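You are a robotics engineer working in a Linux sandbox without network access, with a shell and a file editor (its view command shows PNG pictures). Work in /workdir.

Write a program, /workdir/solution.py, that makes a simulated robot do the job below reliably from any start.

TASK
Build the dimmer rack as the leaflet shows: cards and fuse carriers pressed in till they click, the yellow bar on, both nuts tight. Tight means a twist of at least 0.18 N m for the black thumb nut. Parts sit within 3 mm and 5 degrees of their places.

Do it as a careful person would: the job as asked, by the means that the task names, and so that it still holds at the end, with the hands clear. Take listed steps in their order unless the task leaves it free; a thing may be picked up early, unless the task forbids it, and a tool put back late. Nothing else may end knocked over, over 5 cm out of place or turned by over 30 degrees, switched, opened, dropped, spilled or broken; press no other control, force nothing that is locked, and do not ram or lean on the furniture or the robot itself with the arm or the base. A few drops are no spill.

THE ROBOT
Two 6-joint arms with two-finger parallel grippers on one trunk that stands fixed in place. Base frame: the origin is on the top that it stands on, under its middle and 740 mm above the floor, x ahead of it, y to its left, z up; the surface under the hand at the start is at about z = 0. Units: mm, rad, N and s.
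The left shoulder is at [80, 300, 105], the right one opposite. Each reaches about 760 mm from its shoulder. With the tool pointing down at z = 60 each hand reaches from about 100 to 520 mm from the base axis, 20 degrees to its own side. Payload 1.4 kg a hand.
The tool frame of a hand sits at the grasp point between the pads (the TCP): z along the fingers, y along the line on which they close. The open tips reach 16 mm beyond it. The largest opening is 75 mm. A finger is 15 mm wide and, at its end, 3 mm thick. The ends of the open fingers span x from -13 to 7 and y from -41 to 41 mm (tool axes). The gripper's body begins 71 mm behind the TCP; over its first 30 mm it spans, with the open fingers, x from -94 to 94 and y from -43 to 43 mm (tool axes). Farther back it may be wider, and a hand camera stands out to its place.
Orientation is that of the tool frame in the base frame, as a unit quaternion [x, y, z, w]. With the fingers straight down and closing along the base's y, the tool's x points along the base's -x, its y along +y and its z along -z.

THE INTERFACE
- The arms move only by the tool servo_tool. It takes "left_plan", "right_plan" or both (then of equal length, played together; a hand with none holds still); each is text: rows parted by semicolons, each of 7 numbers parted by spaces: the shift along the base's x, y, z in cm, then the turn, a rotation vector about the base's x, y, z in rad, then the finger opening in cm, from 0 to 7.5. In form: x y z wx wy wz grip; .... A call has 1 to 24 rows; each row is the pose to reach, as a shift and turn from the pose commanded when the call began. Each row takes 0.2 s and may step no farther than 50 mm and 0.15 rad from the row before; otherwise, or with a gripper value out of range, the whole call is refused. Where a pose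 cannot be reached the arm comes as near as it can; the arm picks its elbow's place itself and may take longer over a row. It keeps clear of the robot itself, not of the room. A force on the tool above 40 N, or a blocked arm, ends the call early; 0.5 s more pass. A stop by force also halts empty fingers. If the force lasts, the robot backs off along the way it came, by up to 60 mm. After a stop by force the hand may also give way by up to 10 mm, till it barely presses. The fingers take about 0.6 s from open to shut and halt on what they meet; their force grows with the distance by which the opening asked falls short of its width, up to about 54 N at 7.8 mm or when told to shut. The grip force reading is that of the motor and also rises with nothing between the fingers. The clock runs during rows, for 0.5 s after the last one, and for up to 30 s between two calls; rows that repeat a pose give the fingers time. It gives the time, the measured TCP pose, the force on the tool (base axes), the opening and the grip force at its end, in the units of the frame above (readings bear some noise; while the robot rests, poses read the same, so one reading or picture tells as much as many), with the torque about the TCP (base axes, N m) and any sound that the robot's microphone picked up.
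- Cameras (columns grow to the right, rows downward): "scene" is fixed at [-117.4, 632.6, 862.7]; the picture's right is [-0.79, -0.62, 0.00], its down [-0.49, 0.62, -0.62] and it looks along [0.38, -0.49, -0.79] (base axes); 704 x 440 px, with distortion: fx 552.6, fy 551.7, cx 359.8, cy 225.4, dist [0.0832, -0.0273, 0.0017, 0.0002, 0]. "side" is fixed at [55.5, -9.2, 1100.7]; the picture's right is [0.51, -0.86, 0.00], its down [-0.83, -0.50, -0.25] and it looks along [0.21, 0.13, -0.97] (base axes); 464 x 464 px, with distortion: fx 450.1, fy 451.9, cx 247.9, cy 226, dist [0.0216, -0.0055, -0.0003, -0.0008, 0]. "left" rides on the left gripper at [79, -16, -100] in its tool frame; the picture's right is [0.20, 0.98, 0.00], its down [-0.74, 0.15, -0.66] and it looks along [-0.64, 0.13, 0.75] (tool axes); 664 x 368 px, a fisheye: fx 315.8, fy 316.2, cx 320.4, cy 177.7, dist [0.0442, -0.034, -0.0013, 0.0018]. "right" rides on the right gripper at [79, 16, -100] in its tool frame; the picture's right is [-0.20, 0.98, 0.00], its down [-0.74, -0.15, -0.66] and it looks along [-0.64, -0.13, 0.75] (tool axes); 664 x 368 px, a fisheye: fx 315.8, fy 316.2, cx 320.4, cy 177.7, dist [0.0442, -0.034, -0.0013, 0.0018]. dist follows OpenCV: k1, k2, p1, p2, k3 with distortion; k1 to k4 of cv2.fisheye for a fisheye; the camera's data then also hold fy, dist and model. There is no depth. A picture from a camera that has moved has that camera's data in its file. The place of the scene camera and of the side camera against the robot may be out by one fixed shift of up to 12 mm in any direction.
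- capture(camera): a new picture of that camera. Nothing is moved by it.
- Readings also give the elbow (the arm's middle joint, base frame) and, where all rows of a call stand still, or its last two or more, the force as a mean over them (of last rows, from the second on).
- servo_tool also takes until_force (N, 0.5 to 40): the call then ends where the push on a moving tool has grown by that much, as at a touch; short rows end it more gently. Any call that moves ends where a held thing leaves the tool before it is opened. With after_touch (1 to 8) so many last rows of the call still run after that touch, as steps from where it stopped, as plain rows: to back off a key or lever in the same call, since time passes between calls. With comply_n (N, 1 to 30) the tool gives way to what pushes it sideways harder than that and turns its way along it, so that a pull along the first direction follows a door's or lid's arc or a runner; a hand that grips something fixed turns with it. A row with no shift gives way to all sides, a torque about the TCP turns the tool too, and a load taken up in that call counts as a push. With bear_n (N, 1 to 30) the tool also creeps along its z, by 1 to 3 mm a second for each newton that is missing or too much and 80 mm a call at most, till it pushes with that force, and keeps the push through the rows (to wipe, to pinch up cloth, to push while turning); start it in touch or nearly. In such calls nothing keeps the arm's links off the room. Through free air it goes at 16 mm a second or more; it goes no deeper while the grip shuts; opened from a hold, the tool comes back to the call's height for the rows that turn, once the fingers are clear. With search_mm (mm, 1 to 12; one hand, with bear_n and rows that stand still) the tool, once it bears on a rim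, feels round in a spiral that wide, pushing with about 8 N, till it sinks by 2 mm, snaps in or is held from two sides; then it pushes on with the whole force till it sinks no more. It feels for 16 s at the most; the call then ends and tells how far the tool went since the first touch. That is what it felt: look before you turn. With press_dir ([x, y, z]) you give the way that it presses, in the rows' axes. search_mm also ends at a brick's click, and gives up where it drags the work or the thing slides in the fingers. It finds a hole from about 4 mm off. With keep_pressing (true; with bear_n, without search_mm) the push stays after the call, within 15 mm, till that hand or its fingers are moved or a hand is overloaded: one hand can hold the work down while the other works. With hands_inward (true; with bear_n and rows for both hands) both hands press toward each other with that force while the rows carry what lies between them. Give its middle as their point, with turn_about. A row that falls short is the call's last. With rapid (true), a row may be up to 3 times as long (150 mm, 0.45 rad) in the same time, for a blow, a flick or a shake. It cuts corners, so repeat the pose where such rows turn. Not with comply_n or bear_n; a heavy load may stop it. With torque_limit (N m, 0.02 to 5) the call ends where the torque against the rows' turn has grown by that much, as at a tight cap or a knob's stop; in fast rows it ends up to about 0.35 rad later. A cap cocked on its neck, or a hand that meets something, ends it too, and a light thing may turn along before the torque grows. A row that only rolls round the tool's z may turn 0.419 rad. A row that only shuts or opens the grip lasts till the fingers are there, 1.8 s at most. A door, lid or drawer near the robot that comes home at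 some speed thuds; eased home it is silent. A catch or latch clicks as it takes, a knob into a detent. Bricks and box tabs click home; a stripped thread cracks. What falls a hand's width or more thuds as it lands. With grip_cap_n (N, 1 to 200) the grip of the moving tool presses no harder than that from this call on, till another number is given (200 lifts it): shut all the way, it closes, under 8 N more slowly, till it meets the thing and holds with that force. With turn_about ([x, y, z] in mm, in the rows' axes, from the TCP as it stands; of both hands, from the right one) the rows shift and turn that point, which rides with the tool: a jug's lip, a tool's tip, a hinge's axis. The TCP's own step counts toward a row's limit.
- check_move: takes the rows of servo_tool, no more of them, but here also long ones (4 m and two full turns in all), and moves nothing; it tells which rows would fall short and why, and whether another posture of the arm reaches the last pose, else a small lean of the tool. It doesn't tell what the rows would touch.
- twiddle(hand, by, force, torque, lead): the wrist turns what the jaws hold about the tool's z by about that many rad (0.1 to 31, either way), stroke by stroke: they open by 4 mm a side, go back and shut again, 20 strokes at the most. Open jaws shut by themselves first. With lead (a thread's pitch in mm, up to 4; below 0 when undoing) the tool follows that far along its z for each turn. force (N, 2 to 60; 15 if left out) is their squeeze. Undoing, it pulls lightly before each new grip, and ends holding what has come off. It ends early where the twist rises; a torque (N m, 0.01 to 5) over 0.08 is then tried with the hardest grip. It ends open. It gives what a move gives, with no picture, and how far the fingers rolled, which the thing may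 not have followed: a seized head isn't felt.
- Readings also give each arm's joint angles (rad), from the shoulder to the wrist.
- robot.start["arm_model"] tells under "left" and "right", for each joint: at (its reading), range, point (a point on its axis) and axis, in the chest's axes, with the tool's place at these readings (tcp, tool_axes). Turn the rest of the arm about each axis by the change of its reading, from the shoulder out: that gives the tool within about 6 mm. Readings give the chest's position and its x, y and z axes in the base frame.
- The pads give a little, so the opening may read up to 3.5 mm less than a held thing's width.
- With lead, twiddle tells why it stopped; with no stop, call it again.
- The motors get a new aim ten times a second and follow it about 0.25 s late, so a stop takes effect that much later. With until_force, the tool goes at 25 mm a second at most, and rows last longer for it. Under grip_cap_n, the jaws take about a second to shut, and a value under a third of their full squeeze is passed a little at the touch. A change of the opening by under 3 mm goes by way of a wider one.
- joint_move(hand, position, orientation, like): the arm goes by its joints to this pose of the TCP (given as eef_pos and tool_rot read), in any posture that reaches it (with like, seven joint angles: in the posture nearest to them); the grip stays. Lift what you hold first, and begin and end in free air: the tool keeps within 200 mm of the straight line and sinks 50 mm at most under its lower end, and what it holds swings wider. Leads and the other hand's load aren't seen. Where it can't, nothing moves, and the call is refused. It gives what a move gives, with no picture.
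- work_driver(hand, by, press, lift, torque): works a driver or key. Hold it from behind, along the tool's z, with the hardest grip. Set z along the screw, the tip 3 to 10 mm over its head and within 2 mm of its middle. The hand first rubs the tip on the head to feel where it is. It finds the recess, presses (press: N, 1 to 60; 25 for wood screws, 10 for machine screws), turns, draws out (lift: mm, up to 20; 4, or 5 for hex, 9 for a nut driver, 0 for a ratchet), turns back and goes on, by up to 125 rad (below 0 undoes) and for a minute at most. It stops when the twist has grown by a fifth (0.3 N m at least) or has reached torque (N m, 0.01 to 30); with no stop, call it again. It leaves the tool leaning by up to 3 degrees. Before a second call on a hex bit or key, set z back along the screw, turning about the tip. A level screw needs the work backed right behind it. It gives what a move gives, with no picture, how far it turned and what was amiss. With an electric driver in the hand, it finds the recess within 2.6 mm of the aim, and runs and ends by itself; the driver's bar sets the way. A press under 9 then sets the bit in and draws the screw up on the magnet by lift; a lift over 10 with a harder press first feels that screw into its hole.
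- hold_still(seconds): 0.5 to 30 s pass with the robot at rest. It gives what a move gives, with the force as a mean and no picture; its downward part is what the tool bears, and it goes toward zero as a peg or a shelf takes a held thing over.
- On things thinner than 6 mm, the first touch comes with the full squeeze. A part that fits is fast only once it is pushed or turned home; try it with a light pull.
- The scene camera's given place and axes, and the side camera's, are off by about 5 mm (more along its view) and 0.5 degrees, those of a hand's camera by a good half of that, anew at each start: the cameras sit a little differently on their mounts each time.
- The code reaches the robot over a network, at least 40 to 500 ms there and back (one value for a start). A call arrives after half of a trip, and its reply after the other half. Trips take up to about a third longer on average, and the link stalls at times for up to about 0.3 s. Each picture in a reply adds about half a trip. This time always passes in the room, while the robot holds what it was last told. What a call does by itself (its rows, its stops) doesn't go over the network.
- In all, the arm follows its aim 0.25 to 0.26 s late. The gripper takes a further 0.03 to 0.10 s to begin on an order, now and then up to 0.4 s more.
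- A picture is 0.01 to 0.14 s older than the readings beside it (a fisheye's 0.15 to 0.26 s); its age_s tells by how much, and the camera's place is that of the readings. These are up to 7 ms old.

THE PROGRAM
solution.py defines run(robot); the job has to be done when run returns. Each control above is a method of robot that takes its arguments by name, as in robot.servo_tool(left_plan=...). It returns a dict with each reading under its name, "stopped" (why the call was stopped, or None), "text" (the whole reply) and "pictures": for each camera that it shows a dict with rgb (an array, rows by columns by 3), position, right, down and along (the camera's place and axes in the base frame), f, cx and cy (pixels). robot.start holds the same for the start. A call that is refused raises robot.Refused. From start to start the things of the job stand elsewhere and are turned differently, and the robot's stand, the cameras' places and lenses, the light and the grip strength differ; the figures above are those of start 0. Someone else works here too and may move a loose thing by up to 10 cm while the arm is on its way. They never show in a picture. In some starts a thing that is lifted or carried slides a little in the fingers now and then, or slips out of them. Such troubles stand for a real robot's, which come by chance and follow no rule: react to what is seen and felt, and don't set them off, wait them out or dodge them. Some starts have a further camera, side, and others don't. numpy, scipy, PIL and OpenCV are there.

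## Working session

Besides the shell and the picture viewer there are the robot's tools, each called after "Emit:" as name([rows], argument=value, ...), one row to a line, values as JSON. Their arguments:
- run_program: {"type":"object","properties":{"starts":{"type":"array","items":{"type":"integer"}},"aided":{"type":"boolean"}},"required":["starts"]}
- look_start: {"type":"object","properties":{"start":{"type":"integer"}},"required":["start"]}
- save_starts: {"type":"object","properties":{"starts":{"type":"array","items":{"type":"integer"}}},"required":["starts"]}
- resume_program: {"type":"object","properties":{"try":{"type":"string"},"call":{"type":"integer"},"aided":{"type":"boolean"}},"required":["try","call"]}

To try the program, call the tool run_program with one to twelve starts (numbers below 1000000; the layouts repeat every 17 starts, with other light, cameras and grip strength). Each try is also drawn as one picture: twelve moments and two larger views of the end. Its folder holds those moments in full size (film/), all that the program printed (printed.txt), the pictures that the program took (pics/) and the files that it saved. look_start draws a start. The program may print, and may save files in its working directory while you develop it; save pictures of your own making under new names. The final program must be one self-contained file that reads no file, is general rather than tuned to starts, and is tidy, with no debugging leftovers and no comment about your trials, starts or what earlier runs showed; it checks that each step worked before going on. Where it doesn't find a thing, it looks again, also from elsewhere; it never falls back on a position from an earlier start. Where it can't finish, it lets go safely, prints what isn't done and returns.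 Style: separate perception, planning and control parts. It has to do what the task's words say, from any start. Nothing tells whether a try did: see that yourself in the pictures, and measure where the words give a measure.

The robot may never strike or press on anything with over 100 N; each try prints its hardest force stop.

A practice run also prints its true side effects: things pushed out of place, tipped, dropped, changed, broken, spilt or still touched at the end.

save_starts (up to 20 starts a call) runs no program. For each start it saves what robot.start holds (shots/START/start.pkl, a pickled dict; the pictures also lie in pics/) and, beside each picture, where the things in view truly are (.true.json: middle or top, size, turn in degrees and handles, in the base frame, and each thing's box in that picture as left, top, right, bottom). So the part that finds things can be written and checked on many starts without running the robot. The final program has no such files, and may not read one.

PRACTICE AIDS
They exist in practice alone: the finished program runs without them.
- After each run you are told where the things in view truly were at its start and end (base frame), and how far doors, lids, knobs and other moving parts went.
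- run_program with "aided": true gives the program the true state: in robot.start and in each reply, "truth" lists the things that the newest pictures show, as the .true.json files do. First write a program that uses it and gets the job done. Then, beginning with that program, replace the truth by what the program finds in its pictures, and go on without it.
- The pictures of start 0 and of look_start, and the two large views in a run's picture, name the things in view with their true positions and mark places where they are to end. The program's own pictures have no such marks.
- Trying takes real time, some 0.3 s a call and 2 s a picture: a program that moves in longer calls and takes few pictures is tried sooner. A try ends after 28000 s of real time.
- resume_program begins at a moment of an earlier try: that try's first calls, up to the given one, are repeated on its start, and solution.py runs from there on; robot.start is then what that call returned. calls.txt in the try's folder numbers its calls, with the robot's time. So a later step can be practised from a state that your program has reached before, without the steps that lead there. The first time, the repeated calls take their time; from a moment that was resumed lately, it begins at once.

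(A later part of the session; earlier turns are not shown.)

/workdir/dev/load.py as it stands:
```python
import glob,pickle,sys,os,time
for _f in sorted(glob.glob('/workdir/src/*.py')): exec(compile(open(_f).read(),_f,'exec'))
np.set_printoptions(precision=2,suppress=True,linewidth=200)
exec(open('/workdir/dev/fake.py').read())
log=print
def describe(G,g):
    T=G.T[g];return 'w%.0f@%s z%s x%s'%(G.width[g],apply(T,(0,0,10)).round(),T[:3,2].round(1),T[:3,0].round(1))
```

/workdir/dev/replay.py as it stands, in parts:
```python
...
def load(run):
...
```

```bash
cd /workdir; grep 'route\|TROUBLE\|entered\|rests\|pressed\|eased\|confirm\|nut seen\|screwed\|strays\|hidden\|Traceback\|heard\|found' runs/018_start0/dev.txt | cut -c1-240 | head -60; grep -c . runs/018_start12/dev.txt; grep 'heard' runs/018_start12/dev.txt | cut -c1-200; tail -22 runs/018_start7/dev.txt | cut -c1-200
```

```text
[156 c48 v18 cpu28]    found bar [-120.07  252.38   23.27] tilt 2 gain 2.33 share 0.99
[156 c48 v18 cpu28]    found control card [ -27.35 -184.32   36.03] tilt 79 gain 2.39 share 0.83
[156 c48 v18 cpu28]    found triac card [-143.86 -346.34   28.4 ] tilt 57 gain 2.29 share 0.71
[156 c48 v18 cpu28]    found power card [ -5.01 249.23  60.55] tilt 2 gain 1.99 share 0.85
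[156 c48 v18 cpu28]    found triac card [-10.34 365.69  20.22] tilt 87 gain 1.86 share 0.83
[156 c48 v18 cpu28]    found triac card [ 39.24 199.56  43.62] tilt 128 gain 1.90 share 0.83
[156 c48 v18 cpu28]    found fuse carrier [-143.14 -199.42   15.76] tilt 91 gain 1.61 share 0.83
[156 c48 v18 cpu28]    found nut [95.29 -6.31 15.21] tilt 4 gain 1.73 share 0.94
[156 c48 v18 cpu28]    found nut [-123.33 -456.35    7.84] tilt 2 gain 1.70 share 0.75
[156 c48 v18 cpu28]    found fuse carrier [-196.12  -39.08   20.42] tilt 1 gain 1.16 share 0.86
[156 c48 v18 cpu28]    found fuse carrier [-217.01 -151.93   20.81] tilt 0 gain 1.19 share 0.90
[157 c48 v18 cpu28]   route control card [ -27.35 -184.32   36.03] pick right pass the control card in slot 3 cost 4.3 w11@[20.  0. 91.] z[-0.9  0.  -0.5] x[ 0.5  0.  -0.9] w11@[ 0.  0. 91.] z[ 0.8  0.  -0.6] x[-0.6  0.  -0.8] [ -82.63 -253
[174 c50 v19 cpu29]       strays [('control card', np.float32(1.7), 675), ('fuse carrier', np.float32(2.13), 368)]
[187 c58 v20 cpu29]   route control card [ -28.17 -187.24   70.81] held right pass the control card in slot 3 cost 3.2 w11@[20. -1. 91.] z[-0.9 -0.  -0.5] x[ 0.5  0.  -0.9] w11@[ 0.  0. 91.] z[ 0.8  0.  -0.6] x[-0.6  0.  -0.8] [ -68.25 -101
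[194 c60 v21 cpu29] TROUBLE the control card doesn't sit in the hand as it did
[211 c66 v24 cpu30]   route control card [-24.52 -84.42 261.6 ] held right pass the control card in slot 3 cost 3.1 w11@[21.  1. 89.] z[-0.9  0.  -0.5] x[ 0.5 -0.  -0.9] w11@[ 0.  0. 91.] z[ 0.8  0.  -0.6] x[-0.6  0.  -0.8] [ -74.5  -192.55
[216 c68 v25 cpu31] TROUBLE the control card doesn't sit in the hand as it did
[245 c76 v28 cpu32]   route control card [ -40.83 -173.21  211.22] held right pass the control card in slot 3 cost 3.2 w11@[20. -1. 90.] z[-0.9  0.  -0.5] x[ 0.5 -0.  -0.9] w11@[ 0.  0. 91.] z[ 0.8  0.  -0.6] x[-0.6  0.  -0.8] [ -81.19 -139
[272 c90 v31 cpu33]   route control card [ -42.14 -125.61  292.45] held left fit the control card in slot 3 cost 0.0 w11@[ 2. -0. 90.] z[ 0.8  0.  -0.6] x[-0.6 -0.  -0.8] False [-30.16  -0.24 118.66]
[301 c101 v37 cpu35]       entered (np.float64(1.0663478714157433), np.float64(58.94956864262308)) rim 70.0 F [-0.6 -0.7  0.6] ('contr', [351.0, 115.0, 131.0], -90.0, 0)
[314 c103 v37 cpu35]       rests (np.float64(0.29422613706886364), np.float64(7.493492754074396)) F [-0.6  1.5  0.3] ('contr', [351.0, 115.0, 80.0], -90.0, 0)
[318 c104 v37 cpu35]       pressed 6.0 (np.float64(1.6318864067252026), np.float64(5.2630446569298215)) F [ 0.47 -0.83  4.34] ('contr', [351.0, 115.0, 78.0], -90.0, 1)
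[322 c105 v37 cpu35]       pressed 11.0 (np.float64(3.2634877128236623), np.float64(2.6419788589055457)) F [ 0.94 -0.89  9.19] ('contr', [351.0, 115.0, 77.0], -90.0, 1)
[327 c106 v37 cpu35]       pressed 15.0 (np.float64(5.168447946079007), np.float64(0.7367612839018136)) F [ 0.42 -1.29 11.96] ('contr', [351.0, 115.0, 76.0], -90.0, 1)
[330 c107 v37 cpu35]       pressed 18.0 (np.float64(6.542052101445692), np.float64(-2.1663836095684417)) F [ 0.76 -1.02 13.84] ('contr', [351.0, 115.0, 76.0], -90.0, 1)
[334 c108 v37 cpu35]     servo_tool left {'left_plan': 7} t 262.1 F [0.92, -1.32, 16.57] Mz 0.05 gap 11.2 53.8  {'heard': 'snap'}
[334 c108 v37 cpu35]       pressed 21.0 (np.float64(9.182741713039212), np.float64(-7.842228114904529)) F [ 0.92 -1.32 16.57] ('contr', [351.0, 115.0, 73.0], -90.0, 1)
[345 c110 v37 cpu35]       eased (np.float64(2.684075533750686), np.float64(0.6357207589170173)) F [-0.26  0.64  0.21] ('contr', [351.0, 115.0, 73.0], -90.0, 1)
[352 c114 v39 cpu35]       confirm the control card in slot 3 True 0.8562467522823892 0.6808339834713806 ('contr', [351.0, 115.0, 73.0], -90.0, 1)
[352 c114 v39 cpu35]   route power card [ -5.01 249.23  60.55] pick left fit the power card in slot 1 cost 0.8 w11@[10.  0. 90.] z[ 0.6  0.  -0.8] x[-0.8  0.  -0.6] False [-20.43  60.   119.66]
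[356 c116 v40 cpu36]       strays [('bar', np.float32(0.0), 0), ('power card', np.float32(2.44), 1186), ('triac card', np.float32(2.41), 1368), ('triac card', np.float32(1.85), 1958)]
[368 c124 v41 cpu36]   route power card [ -8.62 248.75  90.49] held left fit the power card in slot 1 cost 0.1 w11@[ 9. -1. 91.] z[ 0.6  0.  -0.8] x[-0.8  0.  -0.6] False [-20.93  59.29 120.56]
[406 c139 v49 cpu38]       entered (np.float64(0.1923625862889148), np.float64(58.863654257607536)) rim 70.0 F [-0.3  0.2 -0.8] ('power', [351.0, 175.0, 130.0], -90.0, 0)
[417 c141 v49 cpu38]       rests (np.float64(0.6923870562400235), np.float64(7.40576150949974)) F [-0.9 -1.3  0.8] ('power', [351.0, 175.0, 79.0], -90.0, 0)
[420 c142 v49 cpu38]       pressed 6.0 (np.float64(0.5505708814448109), np.float64(5.82478388598733)) F [ 0.11 -0.08  4.64] ('power', [351.0, 175.0, 78.0], -90.0, 0)
[424 c143 v49 cpu38]       pressed 11.0 (np.float64(2.523558862625981), np.float64(3.382751556125072)) F [ 1.34 -0.14  8.74] ('power', [351.0, 175.0, 77.0], -90.0, 0)
[427 c144 v49 cpu38]     servo_tool left {'left_plan': 8} t 329.6 F [1.23, 0.37, 9.91] Mz -0.03 gap 11.2 54.3  {'heard': 'snap'}
[427 c144 v49 cpu38]       pressed 15.0 (np.float64(5.147159427012928), np.float64(-1.9509851380870344)) F [1.23 0.37 9.91] ('power', [351.0, 175.0, 72.0], -90.0, 0)
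[436 c146 v49 cpu38]       eased (np.float64(0.3322988410505005), np.float64(0.6586857546956963)) F [-0.08  0.   -1.28] ('power', [351.0, 175.0, 72.0], -90.0, 0)
[441 c150 v51 cpu38]       confirm the power card in slot 1 True 2.3684255760284154 1.0873326947986648 ('power', [351.0, 175.0, 72.0], -90.0, 0)
1771
[384 c106 v36 cpu36]     servo_tool right {'right_plan': 7} t 299.4 F [0.39, 1.95, 6.67] Mz -0.01 gap 14.4 56.8  {'heard': 'snap'}
[493 c139 v46 cpu42]     servo_tool right {'right_plan': 7} t 368.4 F [-0.09, 1.09, 6.99] Mz -0.04 gap 14.4 56.7  {'heard': 'snap'}
[643 c183 v58 cpu46]     servo_tool right {'right_plan': 7} t 466.6 F [0.09, -0.03, 13.05] Mz 0.0 gap 14.1 57.3  {'heard': 'snap'}
    scene.find_missing(views)
    ~~~~~~~~~~~~~~~~~~^^^^^^^
  File "solution.py", line 1140, in find_missing
    for guess in find_parts(clues, self.missing(), self.loose(), np.maximum(low, BENCH_LOW),
                 ~~~~~~~~~~^^^^^^^^^^^^^^^^^^^^^^^^^^^^^^^^^^^^^^^^^^^^^^^^^^^^^^^^^^^^^^^^^
                            np.minimum(high, BENCH_HIGH), self.rng):
                            ^^^^^^^^^^^^^^^^^^^^^^^^^^^^^^^^^^^^^^^
  File "solution.py", line 1005, in find_parts
    for guess in guesses_at(kind, seed, shown_best(clues, seed, 7), others, rng)]
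                 ~~~~~~~~~~^^^^^^^^^^^^^^^^^^^^^^^^^^^^^^^^^^^^^^^^^^^^^^^^^^^^^
  File "solution.py", line 965, in guesses_at
    return [Guess(kind, T, clues, others) for T in poses]
            ~~~~~^^^^^^^^^^^^^^^^^^^^^^^^
  File "solution.py", line 974, in __init__
    self.T, self.share, information = fit_pose(
                                      ~~~~~~~~^
        self.body, T, [clue.view for clue in clues[:5]], FLOOR + others, reaches, spring, rest)
        ^^^^^^^^^^^^^^^^^^^^^^^^^^^^^^^^^^^^^^^^^^^^^^^^^^^^^^^^^^^^^^^^^^^^^^^^^^^^^^^^^^^^^^^
  File "solution.py", line 613, in fit_pose
    quality = np.concatenate([f[2] for f in found])
ValueError: need at least one array to concatenate
```

```bash
cd /workdir; cat src/d_find.py; python3 - <<'E'
import pickle
d=pickle.load(open('runs/018_start2/dev.pkl','rb'))
t=[c[2] for c in d['calls'] if c[2].get('truth')]
for x in t[-1]['truth']: print(x)
print([k for k in t[-1]])
E
```

```text
# =====================================================================================
# Perception, part 3: finding the loose parts in several views at once
# =====================================================================================

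# The colour that gives each kind away, and where on the part it lies.
MARKS = {"control card": (GREEN, (6, 0, 84)), "power card": (RED, (6, 0, 84)), "triac card": (BLUE, (6, 0, 84)),
         "bar": (YELLOW, (0, 0, 7)), "fuse carrier": (BLACK, (0, 0, 31)), "nut": (BLACK, (0, 0, 9))}
SKINS = {kind: [Skin(body, step * (1.0 if body.radius > 30 else 0.4)) for step in (14.0, 6.0)]
         for kind, body in SHAPES.items()}
FLOOR = [(FIXTURE, ORIGIN), (ROOM, ORIGIN)]


def above_floor(points):
    on_board = (abs(points[..., 0]) < 148) & (abs(points[..., 1]) < 378)
    return points[..., 2] - BOARD_TOP * on_board


def find_leaflet(clues, rng):
    """The pose of the leaflet on its stand behind the board, by its white page against the mat."""
    page = Skin(LEAFLET, 16.0, lambda points, normals, areas: (normals[:, 0] < -0.5) & (points[:, 2] < 90))
    page.colours[:] = BOARD

    def placement(states):
        return pose(axis_turn(2, states[:, 2]), np.c_[states[:, :2], np.zeros(len(states))])

    def score(states):
        return sum(clue.weigh(page, inv(clue.view.camera) @ placement(states))[0] for clue in clues)

    guesses = np.array([(x, y, 0.0) for x in range(250, 331, 20) for y in range(-200, 201, 25)])
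    rounds = [(3, 20, 1.0), (1, 40, 0.7), (1, 40, 0.5), (1, 40, 0.3)]
    return placement(evolve(score, guesses, np.add, np.array([10, 15, 0.05]), rounds, rng)[0])[0]


def shown_best(clues, point, count):
    """The views that have a point nearest and in plain sight."""
    around = point + np.r_[np.eye(3), -np.eye(3)[:2], [(0, 0, 0)]] * 12.0
    marks = []
    for clue in clues:
        cell, span = clue.cells(*apply(inv(clue.view.camera), around).T)
        marks.append(((span < clue.depth.ravel()[cell] + 4) / np.maximum(span, 200) ** 2).sum())
    return [clues[k] for k in np.argsort(marks)[::-1][:count] if marks[k] > 0]


def support(kind, poses, clues, fine=1):
    """How much better the views are explained with such a part at each of the poses, and over how many cells."""
    weighed = [clue.weigh(SKINS[kind][fine], inv(clue.view.camera) @ poses) for clue in clues]
    return np.sum(weighed, axis=0) if clues else np.zeros((2, len(poses)))


def seeds(clues, colour, low, high, tried):
    """The places within a box at which most views show a colour that nothing known explains."""
    step = 6.0 if colour == BLACK else 8.0
    grid = np.float32(np.stack(np.meshgrid(*map(np.arange, low, high, [step] * 3), indexing="ij"), axis=-1))
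    points, total, weights = grid.reshape(-1, 3), 0.0, 1.0
    for clue in clues:
        to_camera = np.float32(inv(clue.view.camera))
        cell, span = clue.cells(*(to_camera[:3, :3] @ points.T + to_camera[:3, 3:]))
        weight = (span < clue.depth.ravel()[cell] + 4) * np.minimum(350 / span, 1) ** 2
        gain = np.maximum(clue.gain(cell, colour), clue.gain(cell, ORANGE) if colour == BLACK else -1.5)
        total, weights = total + weight * np.maximum(gain, -1.5), weights + weight
    in_rack = (abs(points[:, 0] - SLOT_X) < 56) & (abs(points[:, 1]) < 120) & (points[:, 2] < GUIDE_TOP - 10)
    total = ndimage.uniform_filter((total / weights * ~in_rack).reshape(grid.shape[:3]), 2)
    peaks = np.flatnonzero((total == ndimage.maximum_filter(total, 5)) & (total > 0.25))
    return [point for point in points[peaks[np.argsort(-total.ravel()[peaks])]] - step / 2
            if all(np.linalg.norm(point - old) > 10 for old in tried)]


def starts_at(kind, seed, rng):
    """All ways in which a part might lie with its mark at a place."""
    mark = np.array(MARKS[kind][1], float)
    if kind == "bar":
        turns = axis_turn(2, np.arange(60) * math.pi / 60)[:, None] @ axis_turn(1, np.arange(2) * math.pi / 2)
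        return (pose(turns.reshape(-1, 1, 3, 3), seed)
                @ pose(p=np.outer(np.arange(-100, 101, 25), EY) - mark)).reshape(-1, 4, 4)
    turns = Rotation.random(1500 if kind in CARDS else 150, rng).as_matrix()
    poses = pose(np.r_[turns, axis_turn(2, np.arange(12) * math.pi / 6)], seed) @ shift(*-mark)
    return poses[np.argsort(abs(above_floor(apply(poses, SHAPES[kind].corners)).min(axis=1) - 2))[:700]]


def unlike(kind, poses, count):
    """The first few poses that differ clearly from all before them."""
    axes = poses[:, :3, 2:3] if kind in ROUND else poses[:, :3, :3]
    kept = []
    for k in range(len(poses)):
        if len(kept) < count and all((axes[k] * axes[j]).sum(axis=0).min() < 0.93 for j in kept):
            kept.append(k)
    return poses[kept]


def search_poses(kind, starts, clues, rng, resting=True):
    """A few unlike poses, near those given, that explain the views well."""
    body, mark = SHAPES[kind], np.array(MARKS[kind][1], float)
    probes, size = body.corners[ConvexHull(body.corners).vertices], np.ptp(body.corners, axis=0)

    def score(poses, fine=0):
        height = above_floor(apply(poses, probes)).min(axis=1) * resting
        gain, cells = support(kind, poses, clues, fine)
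        return gain - cells * (0.1 * np.maximum(-height - 1.5, 0) + 0.05 * np.clip(height - 1.5, 0, 3))

    def vary(poses, steps):
        pivot = mark + rng.uniform(0, 1.3) * (body.middle - mark)
        return poses @ shift(*pivot) @ small(steps) @ shift(*-pivot)

    spread = np.r_[2.5 + 0.04 * size, np.minimum(20 / np.maximum(np.roll(size, 1), np.roll(size, 2)), 0.3)]
    poses = unlike(kind, evolve(score, starts, vary, spread, [(40, 10, 1.0)], rng)[0], 14)
    poses = evolve(score, poses, vary, spread, [(14, 16, 0.9), (10, 20, 0.7), (7, 24, 0.6), (7, 24, 0.4)], rng)[0]
    return evolve(lambda poses: score(poses, 1), unlike(kind, poses, 3), vary, spread,
                  [(3, 16, 0.4), (3, 16, 0.3), (3, 16, 0.2), (2, 20, 0.15)], rng)[0]


def guesses_at(kind, seed, clues, others, rng):
    poses = search_poses(kind, starts_at(kind, seed, rng), clues, rng)
    if kind in ROUND:
        upright = shift(*apply(poses[0], MARKS[kind][1]) * (1, 1, 0))
        poses = np.r_[poses, [moved(upright, -above_floor(upright[:3, 3]) * EZ)]]
    return [Guess(kind, T, clues, others) for T in poses]


class Guess:
    """A part as some views suggest it: fitted to their edges, and rated by these and by their colours."""

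    def __init__(self, kind, T, clues, others, spring=None, rest=None, reaches=(6, 4, 2.5, 2)):
        self.kind, self.body, self.clues = kind, SHAPES[kind], clues
        spring = spring_at(self.body.middle, 4.0, 0.15) if spring is None else spring
        self.T, self.share, information = fit_pose(
            self.body, T, [clue.view for clue in clues[:5]], FLOOR + others, reaches, spring, rest)
        self.information = information + spring
        self.weigh()

    def weigh(self):
        gain, self.cells = support(self.kind, self.T[None], self.clues)[:, 0]
        self.gain = gain / (self.cells + 10)
        self.merit = self.gain * self.share * self.cells ** 0.25

    @property
    def sound(self):
        return self.gain > 0.7 and self.share > (0.63 if self.kind in ROUND else 0.55)


def find_parts(clues, wanted, known, low, high, rng):
    """Finds as many parts of each kind as are wanted within a box, the plainest first."""
    found, wanted, others = [], dict(wanted), list(known)
    for clue in clues:
        clue.explain(known)
    for kinds in (CARDS + ("bar",), ("fuse carrier", "nut")):
        tried = []
        for _ in range(3):
            guesses = []
            for colour in sorted({MARKS[kind][0] for kind in kinds if wanted.get(kind)}):
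                rivals = [kind for kind in kinds if MARKS[kind][0] == colour]
                top = np.minimum(high, (high[0], high[1], 70 if colour == BLACK else 130))
                count = sum(wanted.get(kind, 0) for kind in rivals) + 2
                for seed in seeds(clues, colour, low, top, tried if colour == BLACK else [])[:count]:
                    tried.append(seed)
                    guesses += [guess for kind in rivals
                                for guess in guesses_at(kind, seed, shown_best(clues, seed, 7), others, rng)]
            DEBUG.append([(g.kind, apply(g.T, g.body.middle).round(), round(np.degrees(np.arccos(g.T[2, 2]))), round(g.gain, 2), round(g.share, 2), round(g.cells), round(g.merit, 1)) for g in guesses])  # DEV
            while guesses:
                best = max(guesses, key=lambda guess: guess.merit * guess.sound)
                guesses = [guess for guess in guesses if guess is not best and guess.sound]
                if best.sound and wanted.get(best.kind):
                    found.append(best)
                    wanted[best.kind] -= 1
                    others.append((best.body, best.T))
                    for clue in clues:
                        clue.explain(others)
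                    for guess in guesses:
                        guess.weigh()
            if not any(wanted.get(kind) for kind in kinds):
                break
    return found
DEBUG = []  # DEV
{'name': 'locking bar', 'centre': [307.0, 16.0, 108.0], 'size': [236.0, 14.0, 10.0], 'yaw': -91.0, 'tilt': 0, 'foot_top_z': [103.0, 113.0]}
{'name': 'power card', 'centre': [197.0, 83.0, 18.0], 'size': [26.0, 112.0, 100.0], 'yaw': -5.0, 'tilt': 71, 'foot_top_z': [-11.0, 47.0]}
{'name': 'triac card', 'centre': [408.0, 354.0, 34.0], 'size': [26.0, 112.0, 100.0], 'yaw': -75.0, 'tilt': 76, 'foot_top_z': [-10.0, 79.0]}
{'name': 'control card', 'centre': [207.0, -133.0, 18.0], 'size': [26.0, 112.0, 100.0], 'yaw': 14.0, 'tilt': 74, 'foot_top_z': [-14.0, 49.0]}
{'name': 'triac card', 'centre': [475.0, -181.0, 20.0], 'size': [26.0, 112.0, 100.0], 'yaw': -165.0, 'tilt': 87, 'foot_top_z': [4.0, 35.0]}
{'name': 'triac card', 'centre': [517.0, 228.0, 19.0], 'size': [26.0, 112.0, 100.0], 'yaw': 146.0, 'tilt': 92, 'foot_top_z': [3.0, 36.0]}
{'name': 'fuse carrier', 'centre': [285.0, -377.0, 20.0], 'size': [16.0, 16.0, 40.0], 'yaw': 73.0, 'tilt': 0, 'foot_top_z': [0.0, 40.0]}
{'name': 'fuse carrier', 'centre': [290.0, -426.0, 20.0], 'size': [16.0, 16.0, 40.0], 'yaw': 15.0, 'tilt': 0, 'foot_top_z': [0.0, 40.0]}
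{'name': 'fuse carrier', 'centre': [341.0, -385.0, 20.0], 'size': [16.0, 16.0, 40.0], 'yaw': -118.0, 'tilt': 0, 'foot_top_z': [0.0, 40.0]}
{'name': 'black thumb nut', 'centre': [308.0, 121.0, 121.0], 'size': [26.0, 26.0, 15.0], 'yaw': 180.0, 'tilt': 0, 'foot_top_z': [113.0, 128.0]}
{'name': 'black thumb nut', 'centre': [287.0, -138.0, 16.0], 'size': [26.0, 26.0, 15.0], 'yaw': 27.0, 'tilt': 0, 'foot_top_z': [8.0, 23.0]}
['stopped', 'time', 'left_eef_pos', 'left_tool_rot', 'left_force', 'left_ft_torque', 'left_finger_gap', 'left_finger_force', 'left_joint angles', 'left_elbow', 'right_eef_pos', 'right_tool_rot', 'right_force', 'right_ft_torque', 'right_finger_gap', 'right_finger_force', 'right_joint angles', 'right_elbow', "left joints allow a turn about the tool's z of", 'chest position', 'chest axes', 'truth']
```

```bash
cd /workdir; awk -F'[ c]' '{print}' runs/018_start0/dev.txt | grep -v 'settle' | sed -n '/c50 v19/,/c90 v31/p' | cut -c1-220; cat dev/replay.py; cat tmp/v1.py
```

```text
[174 c50 v19 cpu28]       look right share 0.74 off [ 0.13 -3.36 -4.03 -0.37 -0.23  0.36]
[174 c50 v19 cpu28]       locate control card gain 1.70 share 0.61 cells 675 by [ 0.14  0.04 -0.16 -0.69  0.41 -0.5 ]
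[174 c50 v19 cpu28]       again  control card gain 1.70 share 0.61 cells 675 by [ 0.14  0.04 -0.16 -0.69  0.41 -0.5 ]
[174 c50 v19 cpu29]       strays [('control card', np.float32(1.7), 675), ('fuse carrier', np.float32(2.13), 368)]
[176 c51 v19 cpu29]     servo_tool right {'right_plan': 4, 'until_force': 12} t 148.8 F [-0.5, -1.1, 1.1] Mz -0.04 gap 27.6 0.1  
[178 c52 v19 cpu29]     servo_tool right {'right_plan': 3} t 150.2 F [-0.1, 0.9, -0.3] Mz -0.04 gap 27.6 0.1  
[179 c53 v19 cpu29]     servo_tool right {'right_plan': 7, 'until_force': 12} t 152.3 F [0.2, -0.1, -0.1] Mz -0.01 gap 27.6 0.0  
[180 c54 v19 cpu29]     servo_tool right {'right_plan': 3} t 153.6 F [0.6, -0.1, 0.8] Mz -0.01 gap 27.6 0.1  
[181 c55 v19 cpu29]     servo_tool right {'right_plan': 3} t 154.9 F [-0.6, 0.4, -0.2] Mz 0.0 gap 27.6 0.1  
[183 c56 v19 cpu29]     servo_tool right {'right_plan': 2} t 156.2 F [-0.11, -0.04, -0.03] Mz 0.0 gap 11.2 54.0  
[183 c56 v19 cpu29]       gripped control card width 11.2 gap 11.2 off [ 0.35  0.19  0.26 -0.08  0.06 -0.08]
[185 c57 v19 cpu29]     servo_tool right {'right_plan': 7} t 158.3 F [1.0, 0.6, -1.3] Mz -0.03 gap 11.2 54.8  
[187 c58 v20 cpu29]       look right share 0.71 off [ 2.58 -1.13 -0.25 -0.24 -0.58  0.42]
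[187 c58 v20 cpu29]       locate control card gain 0.68 share 0.64 cells 718 by [-0.19 -0.04  0.18  0.18  0.1   0.1 ]
[187 c58 v20 cpu29]       again  control card gain 0.96 share 0.65 cells 653 by [-0.24  1.45  0.23  0.17  0.15 -1.59]
[187 c58 v20 cpu29] CHECKPOINT the control card in slot 3
[187 c58 v20 cpu29]   route control card [ -28.17 -187.24   70.81] held right pass the control card in slot 3 cost 3.2 w11@[20. -1. 91.] z[-0.9 -0.  -0.5] x[ 0.5  0.  -0.9] w11@[ 0.  0. 91.] z[ 0.8  0.  -0.6] x[-0.6  0. 
[192 c59 v20 cpu29]     servo_tool right {'right_plan': 16} t 163.0 F [-0.24, 0.07, -1.62] Mz -0.01 gap 11.2 54.6  
[194 c60 v21 cpu29]       look right share 0.86 off [-0.73 -0.01  1.04 -0.11  0.14  0.12]
[194 c60 v21 cpu29]       locate control card gain 0.30 share 0.67 cells 700 by [-0.25 -1.11 -0.13 -0.06 -1.05  1.51]
[194 c60 v21 cpu29]       again  control card gain 0.30 share 0.67 cells 700 by [-0.25 -1.11 -0.13 -0.06 -1.05  1.51]
[194 c60 v21 cpu29] TROUBLE the control card doesn't sit in the hand as it did
[199 c61 v21 cpu30]     servo_tool left {'left_plan': 17} t 167.8 F [-0.57, 0.0, -1.07] Mz 0.0 gap 75.0 0.0  
[200 c62 v22 cpu30]       look left share 0.91 off [-1.1   0.32  1.48 -0.25  0.11 -0.08]
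[204 c63 v22 cpu30]     servo_tool left {'left_plan': 9} t 170.7 F [0.28, -0.17, 0.54] Mz -0.01 gap 75.0 0.0  
[205 c64 v23 cpu30]       look left share 0.88 off [ 0.91 -2.42 -0.21 -0.21 -0.07  0.15]
[209 c65 v23 cpu30]     servo_tool left {'left_plan': 12} t 174.2 F [0.27, 0.08, 0.09] Mz 0.01 gap 75.0 0.1  
[211 c66 v24 cpu30]       look left share 0.71 off [-1.3  -0.38  0.4  -0.32  0.3   0.11]
[211 c66 v24 cpu30]       locate control card gain 2.36 share 0.91 cells 9151 by [-0.34 -2.39  0.98  0.08 -0.75  2.23]
[211 c66 v24 cpu30] CHECKPOINT the control card in slot 3
[211 c66 v24 cpu30]   route control card [-24.52 -84.42 261.6 ] held right pass the control card in slot 3 cost 3.1 w11@[21.  1. 89.] z[-0.9  0.  -0.5] x[ 0.5 -0.  -0.9] w11@[ 0.  0. 91.] z[ 0.8  0.  -0.6] x[-0.6  0.  -0
[214 c67 v24 cpu30]     servo_tool right {'right_plan': 10} t 177.7 F [0.15, 0.34, 0.32] Mz 0.02 gap 11.2 54.0  
[216 c68 v25 cpu30]       look right share 0.83 off [-0.72  0.21  0.05  0.04 -0.06  0.16]
[216 c68 v25 cpu31]       locate control card gain 0.15 share 0.55 cells 753 by [-0.16  0.75  0.32  0.3   1.5   0.12]
[216 c68 v25 cpu31]       again  control card gain 0.15 share 0.55 cells 753 by [-0.16  0.75  0.32  0.3   1.5   0.12]
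[216 c68 v25 cpu31] TROUBLE the control card doesn't sit in the hand as it did
[219 c69 v25 cpu31]     servo_tool left {'left_plan': 11} t 181.4 F [-0.58, 0.37, 0.01] Mz -0.01 gap 75.0 0.0  
[221 c70 v26 cpu31]       look left share 0.79 off [ 0.91 -0.88 -0.47 -0.17 -0.2   0.12]
[228 c71 v26 cpu31]     servo_tool left {'left_plan': 24} t 187.5 F [0.9, -1.4, 0.7] Mz 0.03 gap 75.0 0.0  
[231 c72 v26 cpu31]     servo_tool left {'left_plan': 8} t 189.8 F [0.28, -0.73, 0.42] Mz -0.01 gap 75.0 0.0  
[233 c73 v27 cpu31]       look left share 0.89 off [ 0.37 -0.51  0.3  -0.01 -0.14 -0.09]
[240 c74 v27 cpu31]     servo_tool left {'left_plan': 24} t 195.8 F [-0.4, 1.1, 0.5] Mz -0.02 gap 75.0 0.1  
[242 c75 v27 cpu31]     servo_tool left {'left_plan': 7} t 198.1 F [-0.02, -0.48, -0.29] Mz 0.04 gap 75.0 0.2  
[244 c76 v28 cpu31]       look left share 0.91 off [ 0.23 -1.38  0.36  0.14  0.35  0.22]
[245 c76 v28 cpu32]       locate control card gain 1.83 share 0.79 cells 6155 by [-0.03  1.52 -0.86 -0.26  0.59 -0.52]
[245 c76 v28 cpu32]       locate fuse carrier gain 1.68 share 0.85 cells 286 by [ 0.39 -0.3   0.05 -2.73 -3.15 -0.5 ]
[245 c76 v28 cpu32] CHECKPOINT the control card in slot 3
[245 c76 v28 cpu32]   route control card [ -40.83 -173.21  211.22] held right pass the control card in slot 3 cost 3.2 w11@[20. -1. 90.] z[-0.9  0.  -0.5] x[ 0.5 -0.  -0.9] w11@[ 0.  0. 91.] z[ 0.8  0.  -0.6] x[-0.6  0. 
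[249 c77 v28 cpu32]     servo_tool right {'right_plan': 8} t 201.4 F [-0.32, -0.88, -1.45] Mz 0.02 gap 11.2 53.7  
[250 c78 v29 cpu32]       look right share 0.85 off [-0.43 -0.33 -0.36  0.11 -0.15  0.08]
[251 c78 v29 cpu32]       locate control card gain 0.42 share 0.73 cells 711 by [ 0.08 -0.16 -0.77  0.12 -0.97 -0.1 ]
[251 c78 v29 cpu33]       again  control card gain 0.42 share 0.73 cells 711 by [ 0.08 -0.16 -0.77  0.12 -0.97 -0.1 ]
[256 c79 v29 cpu33]     servo_tool left {'left_plan': 24} t 207.6 F [-0.31, 0.36, -0.71] Mz 0.01 gap 27.6 0.0  
[258 c80 v30 cpu33]       locate control card gain 1.75 share 0.88 cells 902 by [ 1.17 -0.4  -0.57  0.07  0.28 -0.01]
[260 c81 v30 cpu33]     servo_tool left {'left_plan': 4, 'until_force': 12} t 209.9 F [0.3, -0.5, -1.1] Mz -0.03 gap 27.6 0.1  
[262 c82 v30 cpu33]     servo_tool left {'left_plan': 3} t 211.2 F [-0.6, 0.7, -0.2] Mz 0.0 gap 27.6 0.0  
[263 c83 v30 cpu33]     servo_tool left {'left_plan': 3} t 212.5 F [1.1, 0.1, 0.9] Mz -0.02 gap 27.6 0.0  
[264 c84 v30 cpu33]     servo_tool left {'left_plan': 3} t 213.8 F [0.3, -0.8, -0.8] Mz 0.03 gap 27.6 0.0  
[265 c85 v30 cpu33]     servo_tool left {'left_plan': 6, 'until_force': 12} t 215.7 F [-0.6, 0.6, -0.8] Mz -0.03 gap 27.6 0.0  
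[266 c86 v30 cpu33]     servo_tool left {'left_plan': 3} t 217.1 F [0.5, -0.2, 0.3] Mz -0.01 gap 27.6 0.1  
[268 c87 v30 cpu33]     servo_tool left {'left_plan': 2} t 218.4 F [0.25, -0.25, 0.49] Mz -0.03 gap 11.2 54.2  
[268 c87 v30 cpu33]       gripped control card width 11.2 gap 11.2 off [ 0.03 -0.16  0.85 -0.4  -0.14 -0.31]
[269 c88 v30 cpu33]     servo_tool right {'right_plan': 2} t 219.7 F [0.09, -0.52, -0.2] Mz 0.04 gap 27.0 0.0  
[270 c89 v30 cpu33]     servo_tool right {'right_plan': 6} t 221.6 F [0.1, -0.2, -0.4] Mz 0.01 gap 27.0 0.0  
[272 c90 v31 cpu33]       locate control card gain 1.25 share 0.78 cells 876 by [-0.71  0.2   0.71 -0.01  0.04 -0.28]
exec(open('/workdir/dev/load.py').read())
def load(run):
    D=pickle.load(open(f'/workdir/runs/{run}/dev.pkl','rb'));start=int(run.split('start')[1])
    sc=Scene(Fake(0));views=[]
    for h,m in sc.models.items():
        d=D['models'][h];m.stand=d['stand'];m.sightings=d['sightings'];m.finger_sighting=d['finger_sighting'];m.adopt(d['x'])
    for k,d in enumerate(D['views']):
        v=View(d['rgb'],sc.lens[d['hand']],d['hand'],d['stances']);v.white=d['white'];v.sighting=d['sighting'];v.truth=d['truth'];v.number=k;v.parts=d['parts'];v.call=d['call'];v.camera0=d['camera'];place_view(v,sc.models);views.append(v);sc.white[v.hand]=v.white
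    sc.leaflet=[(LEAFLET,T) for T in D['leaflet']]
    for a in sc.arms.values(): a.raw=a.aim=forward(a.hand,REST)
    return sc,views,D
def draw(view,things,others=(),sc=2,gamma=.7,colour=(255,0,255),flip=True):
    im=cv2.resize((255*(view.rgb[...,::-1]/255)**gamma).astype(np.uint8),None,fx=sc,fy=sc,interpolation=cv2.INTER_CUBIC)
    for k,(b,T) in enumerate(things):
        if not len(b.edge): continue
        i,px,n,c=view.outline(b,T,[t for j,t in enumerate(things) if j!=k]+list(others))
        for p in px: cv2.circle(im,tuple(np.round(((p+.5)*sc-.5)*16).astype(int)),int(6*sc),colour,-1,cv2.LINE_AA,4)
    if flip: im=im[::-1,::-1].copy()
    cv2.putText(im,str(getattr(view,'number','')),(5,22),0,.7,(0,255,255),2)
    return im
def sheet(ims,cols,name='a'):
    ims=list(ims)
    while len(ims)%cols: ims.append(np.zeros_like(ims[0]))
    cv2.imwrite(f'/workdir/tmp/{name}.png',np.vstack([np.hstack(ims[i:i+cols]) for i in range(0,len(ims),cols)]))
def residuals(m):
    q,seen,w=(np.array(c) for c in zip(*m.sightings));e=six(seen@inv(m.camera(q,m.x)))
    return np.einsum('ni,nij,nj->n',e,w,e)
def show_model(m):
    x=m.x;print(m.hand,'base',x[:3],np.degrees(x[3:6]),'off',np.degrees(x[6:12]),'sag',np.degrees(x[12:18]),'mount',x[18:21],np.degrees(x[21:]))
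exec(open('/workdir/dev/replay.py').read())
run=sys.argv[1];nums=[int(a) for a in sys.argv[3:]];half=int(sys.argv[2])
sc,views,D=load(run);ims=[]
for n in nums:
    v=views[n];v.camera=v.camera0
    tools={h:sc.models[h].tool(v.stances[h][0]) for h in HANDS}
    k=min(range(len(v.parts)),key=lambda k:min(np.linalg.norm(apply(v.parts[k][1],SHAPES[v.parts[k][0]].middle)-tools[h][:3,3]) for h in HANDS if v.stances[h][1]<60))
    th=[(SHAPES[a],T) for a,T in v.parts];s=max(2,int(round(200/half)))
    c=v.lens.project(apply(inv(v.camera),apply(th[k][1],th[k][0].middle*[1,1,.4])))
    for t in ([],[th[k],(FIXTURE,ORIGIN)]):
        im=draw(v,t,[x for j,x in enumerate(th) if j!=k],sc=s,gamma=.6,flip=False)
        im=cv2.getRectSubPix(im,(2*half*s,2*half*s),tuple(float(x) for x in (c+.5)*s))[::-1,::-1].copy();cv2.putText(im,'%d %s'%(n,v.hand),(5,20),0,.6,(0,255,255),2);ims.append(im)
sheet(ims,4)
```

```bash
cd /workdir; cat src/c_view.py
```

```text
# =====================================================================================
# Perception, part 1: pictures of the hand cameras, their colours and their edges
# =====================================================================================

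# Colours as blobs in (log red / green, log blue / green, log green), the board being white:
# colour, weight, middle, spread of each, and the three correlations.
COLOUR_BLOBS = np.array([
    (BOARD, 0.05, 0.06, -0.20, -0.04, 0.029, 0.086, 0.14, -0.70, -0.18, 0.16),
    (BOARD, 0.95, 0.00, 0.00, -0.03, 0.020, 0.021, 0.17, -0.01, 0.02, 0.08),
    (BOARD, 0.03, -0.04, -0.02, -0.80, 0.050, 0.045, 0.35, 0.00, 0.00, 0.00),
    (MAT, 0.96, -0.29, 0.24, -0.35, 0.027, 0.022, 0.15, -0.16, 0.03, 0.02),
    (MAT, 0.04, -0.30, 0.21, -1.00, 0.050, 0.045, 0.35, 0.00, 0.00, 0.00),
    (GREY, 0.09, -0.12, 0.06, -1.64, 0.071, 0.063, 0.27, 0.56, 0.23, 0.08),
    (GREY, 0.91, -0.03, 0.07, -0.82, 0.029, 0.036, 0.32, -0.21, 0.22, 0.15),
    (BLACK, 0.26, -0.15, 0.14, -1.74, 0.100, 0.101, 0.32, -0.29, -0.10, 0.08),
    (BLACK, 0.74, 0.00, 0.03, -1.28, 0.033, 0.036, 0.29, 0.00, 0.05, 0.30),
    (BLUE, 0.08, -0.56, 0.43, -1.38, 0.138, 0.069, 0.25, 0.10, -0.11, 0.13),
    (BLUE, 0.92, -0.42, 0.47, -0.77, 0.094, 0.054, 0.27, -0.78, 0.44, -0.29),
    (RED, 0.16, 0.87, -0.13, -1.56, 0.110, 0.094, 0.29, -0.01, -0.46, 0.04),
    (RED, 0.84, 0.83, -0.06, -1.00, 0.136, 0.044, 0.31, -0.61, -0.73, 0.56),
    (GREEN, 0.09, -0.51, -0.39, -1.16, 0.117, 0.070, 0.34, -0.06, 0.41, -0.14),
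    (GREEN, 0.91, -0.55, -0.42, -0.57, 0.087, 0.062, 0.20, 0.85, 0.39, 0.40),
    (PCB, 0.06, -0.90, -0.28, -0.74, 0.189, 0.148, 0.17, 0.82, 0.42, 0.36),
    (PCB, 0.76, -0.60, -0.33, -0.60, 0.150, 0.058, 0.17, 0.78, 0.29, 0.22),
    (PCB, 0.18, -0.25, -0.14, -0.41, 0.136, 0.093, 0.36, 0.92, 0.81, 0.80),
    (YELLOW, 0.13, 0.17, -0.87, -0.53, 0.025, 0.158, 0.20, -0.44, -0.03, 0.22),
    (YELLOW, 0.87, 0.16, -0.76, 0.04, 0.021, 0.126, 0.12, -0.37, -0.11, 0.25),
    (GOLD, 0.85, 0.19, -0.54, -0.29, 0.037, 0.068, 0.31, -0.57, -0.07, 0.01),
    (GOLD, 0.15, 0.05, -0.33, 0.46, 0.050, 0.114, 0.11, -0.63, -0.45, 0.31),
    (ORANGE, 1.00, 0.49, -0.60, -0.50, 0.055, 0.142, 0.29, -0.75, 0.02, 0.00),
    (PINK, 1.00, 0.39, 0.08, -0.55, 0.037, 0.024, 0.35, 0.12, -0.40, 0.24),
    (METAL, 0.36, -0.07, 0.08, -0.69, 0.067, 0.056, 0.25, -0.83, 0.68, -0.65),
    (METAL, 0.64, 0.02, 0.00, -0.16, 0.025, 0.031, 0.33, -0.23, 0.07, 0.47),
    (HOLE, 1.00, 0.05, -0.20, -1.80, 0.100, 0.350, 0.55, -0.70, 0.30, -0.30),
])
COLOUR_SHARES = np.array([0.25, 0.25, 0.15, 0.1, 0.03, 0.02, 0.02, 0.08, 0.02, 0.01, 0.01, 0.01, 0.02, 0.01], np.float32)


def colour_features(rgb, white):
    logs = np.log(np.asarray(rgb, np.float32) / np.float32(white) + np.float32(0.05))
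    return np.stack([logs[..., 0] - logs[..., 1], logs[..., 2] - logs[..., 1], logs[..., 1]], axis=-1)


def colour_likelihood(rgb, white):
    """How well pixels fit each colour; the last entry stands for an unknown colour."""
    features = colour_features(rgb, white).reshape(-1, 3)
    fits = np.zeros((ANY + 1, len(features)), np.float32)
    for colour, weight, *rest in COLOUR_BLOBS:
        a, b, c = rest[6:]
        root = np.linalg.cholesky(np.array([[1, a, b], [a, 1, c], [b, c, 1]]) * np.outer(rest[3:6], rest[3:6]))
        off = np.float32(np.linalg.inv(root)) @ (features - np.float32(rest[:3])).T
        tail = 1 / (1 + (off * off).sum(axis=0) / 5)
        fits[int(colour)] += np.float32(weight / root.diagonal().prod()) * (tail * tail) ** 2
    fits[ANY] = COLOUR_SHARES @ fits[:ANY] + 0.3
    return fits.T.reshape(np.shape(rgb)[:-1] + (ANY + 1,))


class Lens:
    """A fisheye lens."""

    def __init__(self, picture):
        self.focal = np.array([picture["f"], picture["fy"]], np.float32)
        self.centre = np.array([picture["cx"], picture["cy"]], np.float32)
        self.k = [np.float32(k) for k in picture["dist"]]
        self.size = np.array(picture["rgb"].shape[1::-1])
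        cells = np.stack(np.meshgrid(*(np.arange(n // 2) for n in self.size)), axis=-1) * 2 + 0.5
        self.cell_rays, self.cell_used = self.rays(cells).astype(np.float32), self.sees(cells)

    def stretch(self, angle):
        s, k = angle * angle, self.k
        return 1 + s * (k[0] + s * (k[1] + s * (k[2] + s * k[3])))

    def project(self, points):
        out = np.sqrt(points[..., 0] ** 2 + points[..., 1] ** 2) + 1e-6
        angle = np.minimum(np.arctan2(out, points[..., 2]), 1.5)
        return self.centre + self.focal * points[..., :2] * (angle * self.stretch(angle) / out)[..., None]

    def rays(self, pixels):
        flat = (pixels - self.centre) / self.focal
        out = angle = np.linalg.norm(flat, axis=-1, keepdims=True) + 1e-9
        for _ in range(5):
            angle = out / self.stretch(angle)
        return np.concatenate([flat / out * np.sin(angle), np.cos(angle)], axis=-1)

    def sees(self, pixels, border=3):
        return ((pixels > border) & (pixels < self.size - 1 - border)).all(axis=-1) & (
            np.linalg.norm((pixels - self.centre) / self.focal, axis=-1) < 1.0)


def cast(things, origin, rays):
    """Depth, colour and face number where rays first meet any of the things (pairs of body and pose)."""
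    depth, colour, face = np.full(len(rays), np.inf), np.full(len(rays), ANY), np.full(len(rays), -1)
    for number, (body, T) in enumerate(things):
        reach, met = body.cast(apply(inv(T), origin), rays @ T[:3, :3])
        nearer = reach < depth
        depth[nearer], colour[nearer] = reach[nearer], body.colours[met[nearer]]
        face[nearer] = 10000 * number + met[nearer]
    return depth, colour, face


class View:
    """One picture of a hand camera, with all that is known about how it was taken."""

    def __init__(self, rgb, lens, hand, stances):
        self.rgb, self.lens, self.hand, self.stances = rgb, lens, hand, stances
        self.white, self.camera, self.robot_parts, self.sighting = None, ORIGIN, [], None

    def sample(self, pixels):
        return cv2.remap(self.rgb.astype(np.float32), pixels.astype(np.float32), None, cv2.INTER_LINEAR,
                         borderMode=cv2.BORDER_REPLICATE)

    def outline(self, body, T, others):
        """The body's edge points that should show: index, pixel, normal, colours on both sides."""
        to_camera = inv(self.camera) @ T
        points = apply(to_camera, body.edge)
        facing = np.einsum("ijk,ik->ij", body.sides, unit(inv(to_camera)[:3, 3] - body.edge)) > 0
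        pixels = self.lens.project(points)
        along = self.lens.project(points + body.tangent @ to_camera[:3, :3].T) - pixels
        clear = np.linalg.norm(along, axis=1) * np.linalg.norm(points, axis=1) > 0.3 * self.lens.focal[0]
        index = np.flatnonzero(clear & self.lens.sees(pixels) & facing.any(axis=1)
                               & ~(body.smooth & facing.all(axis=1)))
        pixels, normals = pixels[index], unit(along[index]) @ [[0, 1], [-1, 0]]
        probes = pixels + np.multiply.outer([0, -0.9, 0.9], normals)
        depth, colour, face = (a.reshape(3, -1) for a in cast(
            [(body, T)] + list(others) + self.robot_parts, self.camera[:3, 3],
            self.lens.rays(probes.reshape(-1, 2)) @ self.camera[:3, :3].T))
        span = np.linalg.norm(points[index], axis=1)
        shown = (depth[0] > span - 0.6) & (depth[1:].min(axis=0) > span - 12) & (face[1] != face[2])
        return index[shown], pixels[shown], normals[shown], colour[1:, shown].T

    def find_edges(self, body, T, others, reach):
        """Seeks the body's edges within so many pixels. Gives for each edge point its place on the body,
        the plane through the camera on which it was seen, and how good the match is (0 to 1)."""
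        index, pixels, normals, colours = self.outline(body, T, others)
        if not len(index):
            return np.zeros((0, 3)), np.zeros((0, 3)), np.zeros(0)
        step = 0.5 if reach < 6 else 1.0
        pad, half = int(3 / step), int(round(0.5 / step + 0.01))
        offsets = np.arange(-int(reach / step) - pad, int(reach / step) + pad + 1) * step
        line = pixels[:, None] + offsets[:, None] * normals[:, None]
        beside = (normals @ [[0, 1], [-1, 0]])[:, None]
        rgb = (self.sample(line) + self.sample(line + beside) + self.sample(line - beside)) / 3
        level = ndimage.uniform_filter1d(rgb.mean(axis=2), 2 * pad + 1, axis=1) + 0.25 * np.mean(self.white)
        jump = np.linalg.norm(np.roll(rgb, -half, axis=1) - np.roll(rgb, half, axis=1), axis=2) / (2 * half * step)
        fits = colour_likelihood(rgb, self.white)
        odds = np.take_along_axis(fits, colours[:, None, :], axis=2)
        known = colours != ANY
        rival = np.where((colours[:, 0] != colours[:, 1])[:, None, None], odds[..., ::-1], 0) + fits[..., ANY:]
        belief = ndimage.uniform_filter1d(odds / (odds + 0.5 * rival), pad - 1, axis=1)
        before, after = np.roll(belief, pad // 2, axis=1), np.roll(belief, -(pad // 2), axis=1)
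        change = np.clip(((before - after) * [1, -1] * known[:, None]).sum(axis=2)
                         / np.maximum(known.sum(axis=1), 1)[:, None], 0, 1)
        match = np.where((colours[:, 0] == colours[:, 1])[:, None],
                         0.5 * before[..., 0] * after[..., 0], 0.12 + change) * known.any(axis=1)[:, None]
        peak = (jump >= np.roll(jump, 1, axis=1)) & (jump > np.roll(jump, -1, axis=1))
        score = (np.minimum(match * 1.3, 1) * np.tanh(jump / level / 0.12) * peak)[:, pad:-pad]
        best = (score * np.exp(-0.7 * (offsets[pad:-pad] / reach) ** 2)).argmax(axis=1)
        rows = np.arange(len(index))
        low, middle, high = (jump[rows, best + pad + k] for k in (-1, 0, 1))
        fine = np.clip(0.5 * (high - low) / np.maximum(2 * middle - low - high, 1e-6), -0.5, 0.5)
        found = pixels + (offsets[best + pad] + fine * step)[:, None] * normals
        planes = unit(np.cross(self.lens.rays(found), self.lens.rays(found + beside[:, 0])))
        return body.edge[index], planes, score[rows, best]


def edge_rows(to_camera, points, planes, focal):
    """Misfit of edge points in pixels, and how it changes with a shift and a turn in the body's axes."""
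    seen = apply(to_camera, points)
    scale = focal / np.linalg.norm(seen, axis=1)
    pull = planes @ to_camera[:3, :3] * scale[:, None]
    return (planes * seen).sum(axis=1) * scale, np.c_[pull, np.cross(points, pull)]


def about(point):
    """Turns a small shift and turn at the origin into the same motion, told at the given point."""
    lever = np.eye(6)
    lever[:3, 3:] = np.cross(np.eye(3), point).T
    return lever


def spring_at(point, mm, rad):
    return about(point).T @ np.diag(np.repeat([mm ** -2.0, rad ** -2.0], 3)) @ about(point)


def fit_pose(body, T, views, others, reaches, spring, rest=None):
    """Moves a body till its edges lie on those in the views, held by a spring to its pose of rest.
    Gives the pose, the share of its edges that were found there, and the information matrix."""
    rest = T if rest is None else rest
    for reach in reaches:
        found = [view.find_edges(body, T, others, reach) for view in views]
        quality = np.concatenate([f[2] for f in found])
        for _ in range(4):
            rows = [edge_rows(inv(v.camera) @ T, f[0], f[1], v.lens.focal[0]) for v, f in zip(views, found)]
            misfit, slopes = (np.concatenate(part) for part in zip(*rows))
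            weights = quality ** 2 / (1 + (misfit / max(reach / 4, 0.6)) ** 2) / max(reach / 3, 1)
            information = slopes.T @ (slopes * weights[:, None])
            pull = slopes.T @ (weights * misfit) + spring @ six(inv(rest) @ T)
            T = T @ small(-np.linalg.solve(information + spring, pull))
    share = (np.minimum(quality / 0.3, 1) * (abs(misfit) < 1.2)).sum() / (len(misfit) + 5)
    return T, share, information


def evolve(score, states, vary, spread, rounds, rng):
    """Improves the best of some guesses side by side. A round: how many to keep, tries for each, step size."""
    values = score(states)
    for keep, tries, size in rounds:
        best = np.argsort(-values)[:keep]
        states, values, rows = states[best], values[best], np.arange(len(best))
        steps = rng.normal(0, size, (len(best), tries, len(spread))) * spread
        young = vary(np.repeat(states, tries, axis=0), steps.reshape(-1, len(spread)))
        marks = score(young).reshape(-1, tries)
        order = np.argsort(-marks, axis=1)[:, :max(tries // 5, 2)]
        mean = vary(states, steps[rows[:, None], order].mean(axis=1))
        pool = np.stack([states, young[rows * tries + order[:, 0]], mean])
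        marks = np.stack([values, marks[rows, order[:, 0]], score(mean)])
        states, values = pool[marks.argmax(axis=0), rows], marks.max(axis=0)
    order = np.argsort(-values)
    return states[order], values[order]


class Evidence:
    """How much better each colour explains the cells (2 x 2 pixels) of a view than the known things do."""

    def __init__(self, view, fixed):
        self.view, self.shape = view, view.lens.cell_used.shape
        fits = colour_likelihood(cv2.resize(view.rgb, self.shape[::-1], interpolation=cv2.INTER_AREA), view.white)
        self.fits = np.log(fits + np.float32(0.15) * fits[..., ANY:]).astype(np.float16)
        self.backdrop = self.render(list(fixed) + view.robot_parts,
                                    np.where(view.lens.cell_used, np.inf, 0), np.full(self.shape, ANY))
        self.explain([])

    def render(self, things, depth, colour):
        rays = self.view.lens.cell_rays.reshape(-1, 3) @ np.float32(self.view.camera[:3, :3].T)
        reach, met, _ = (a.reshape(self.shape) for a in cast(things, self.view.camera[:3, 3], rays))
        return np.float32(np.minimum(reach, depth)), np.int8(np.where(reach < depth, met, colour))

    def explain(self, things):
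        """Takes these loose things as known, too."""
        self.depth, self.colour = self.render(things, *self.backdrop)
        self.explained = np.max([np.take_along_axis(self.fits, np.roll(self.colour, by, (0, 1))[..., None], axis=2)
                                 for by in ((0, 0), (0, 1), (0, -1), (1, 0), (-1, 0))], axis=0).astype(np.float32)

    def gain(self, cell, colour):
        return np.clip(self.fits.ravel()[cell * (ANY + 1) + colour] - self.explained.ravel()[cell], -2.5, 2.5)

    def cells(self, x, y, z):
        """The cell in which points (in the camera's axes) show, and their distance."""
        lens, out = self.view.lens, np.sqrt(x * x + y * y) + np.float32(1e-6)
        angle = np.minimum(np.arctan2(out, z), np.float32(1.5))
        scale = angle * lens.stretch(angle) / out
        column, row = (np.clip((lens.centre[k] + 0.5) / 2 + lens.focal[k] / 2 * scale * value, 0,
                               self.shape[1 - k] - 1).astype(np.int32) for k, value in enumerate((x, y)))
        return row * self.shape[1] + column, np.sqrt(out * out + z * z)

    def weigh(self, skin, to_camera):
        """For each of some poses of a body's skin: the gain summed over its cells, and the number of those."""
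        seen = np.float32(to_camera[:, :3, :3]) @ skin.points.T + np.float32(to_camera[:, :3, 3:])
        cell, span = self.cells(seen[:, 0], seen[:, 1], seen[:, 2])
        eyes = np.float32(inv(to_camera)[:, :3, 3])
        facing = (eyes @ skin.normals.T - (skin.points * skin.normals).sum(axis=1)) / span
        size = (np.maximum(facing, 0) * skin.areas[((eyes - skin.middle) @ skin.sides.T).argmax(axis=1)]
                * (span < self.depth.ravel()[cell] + 4) * (self.view.lens.focal[0] / 2 / np.maximum(span, 170)) ** 2)
        return (size * self.gain(cell, skin.colours)).sum(axis=1), size.sum(axis=1)
```

```bash
cd /workdir; python3 tmp/v1.py 018_start0 100 20 21 25 29
```

```text
(no output)
```

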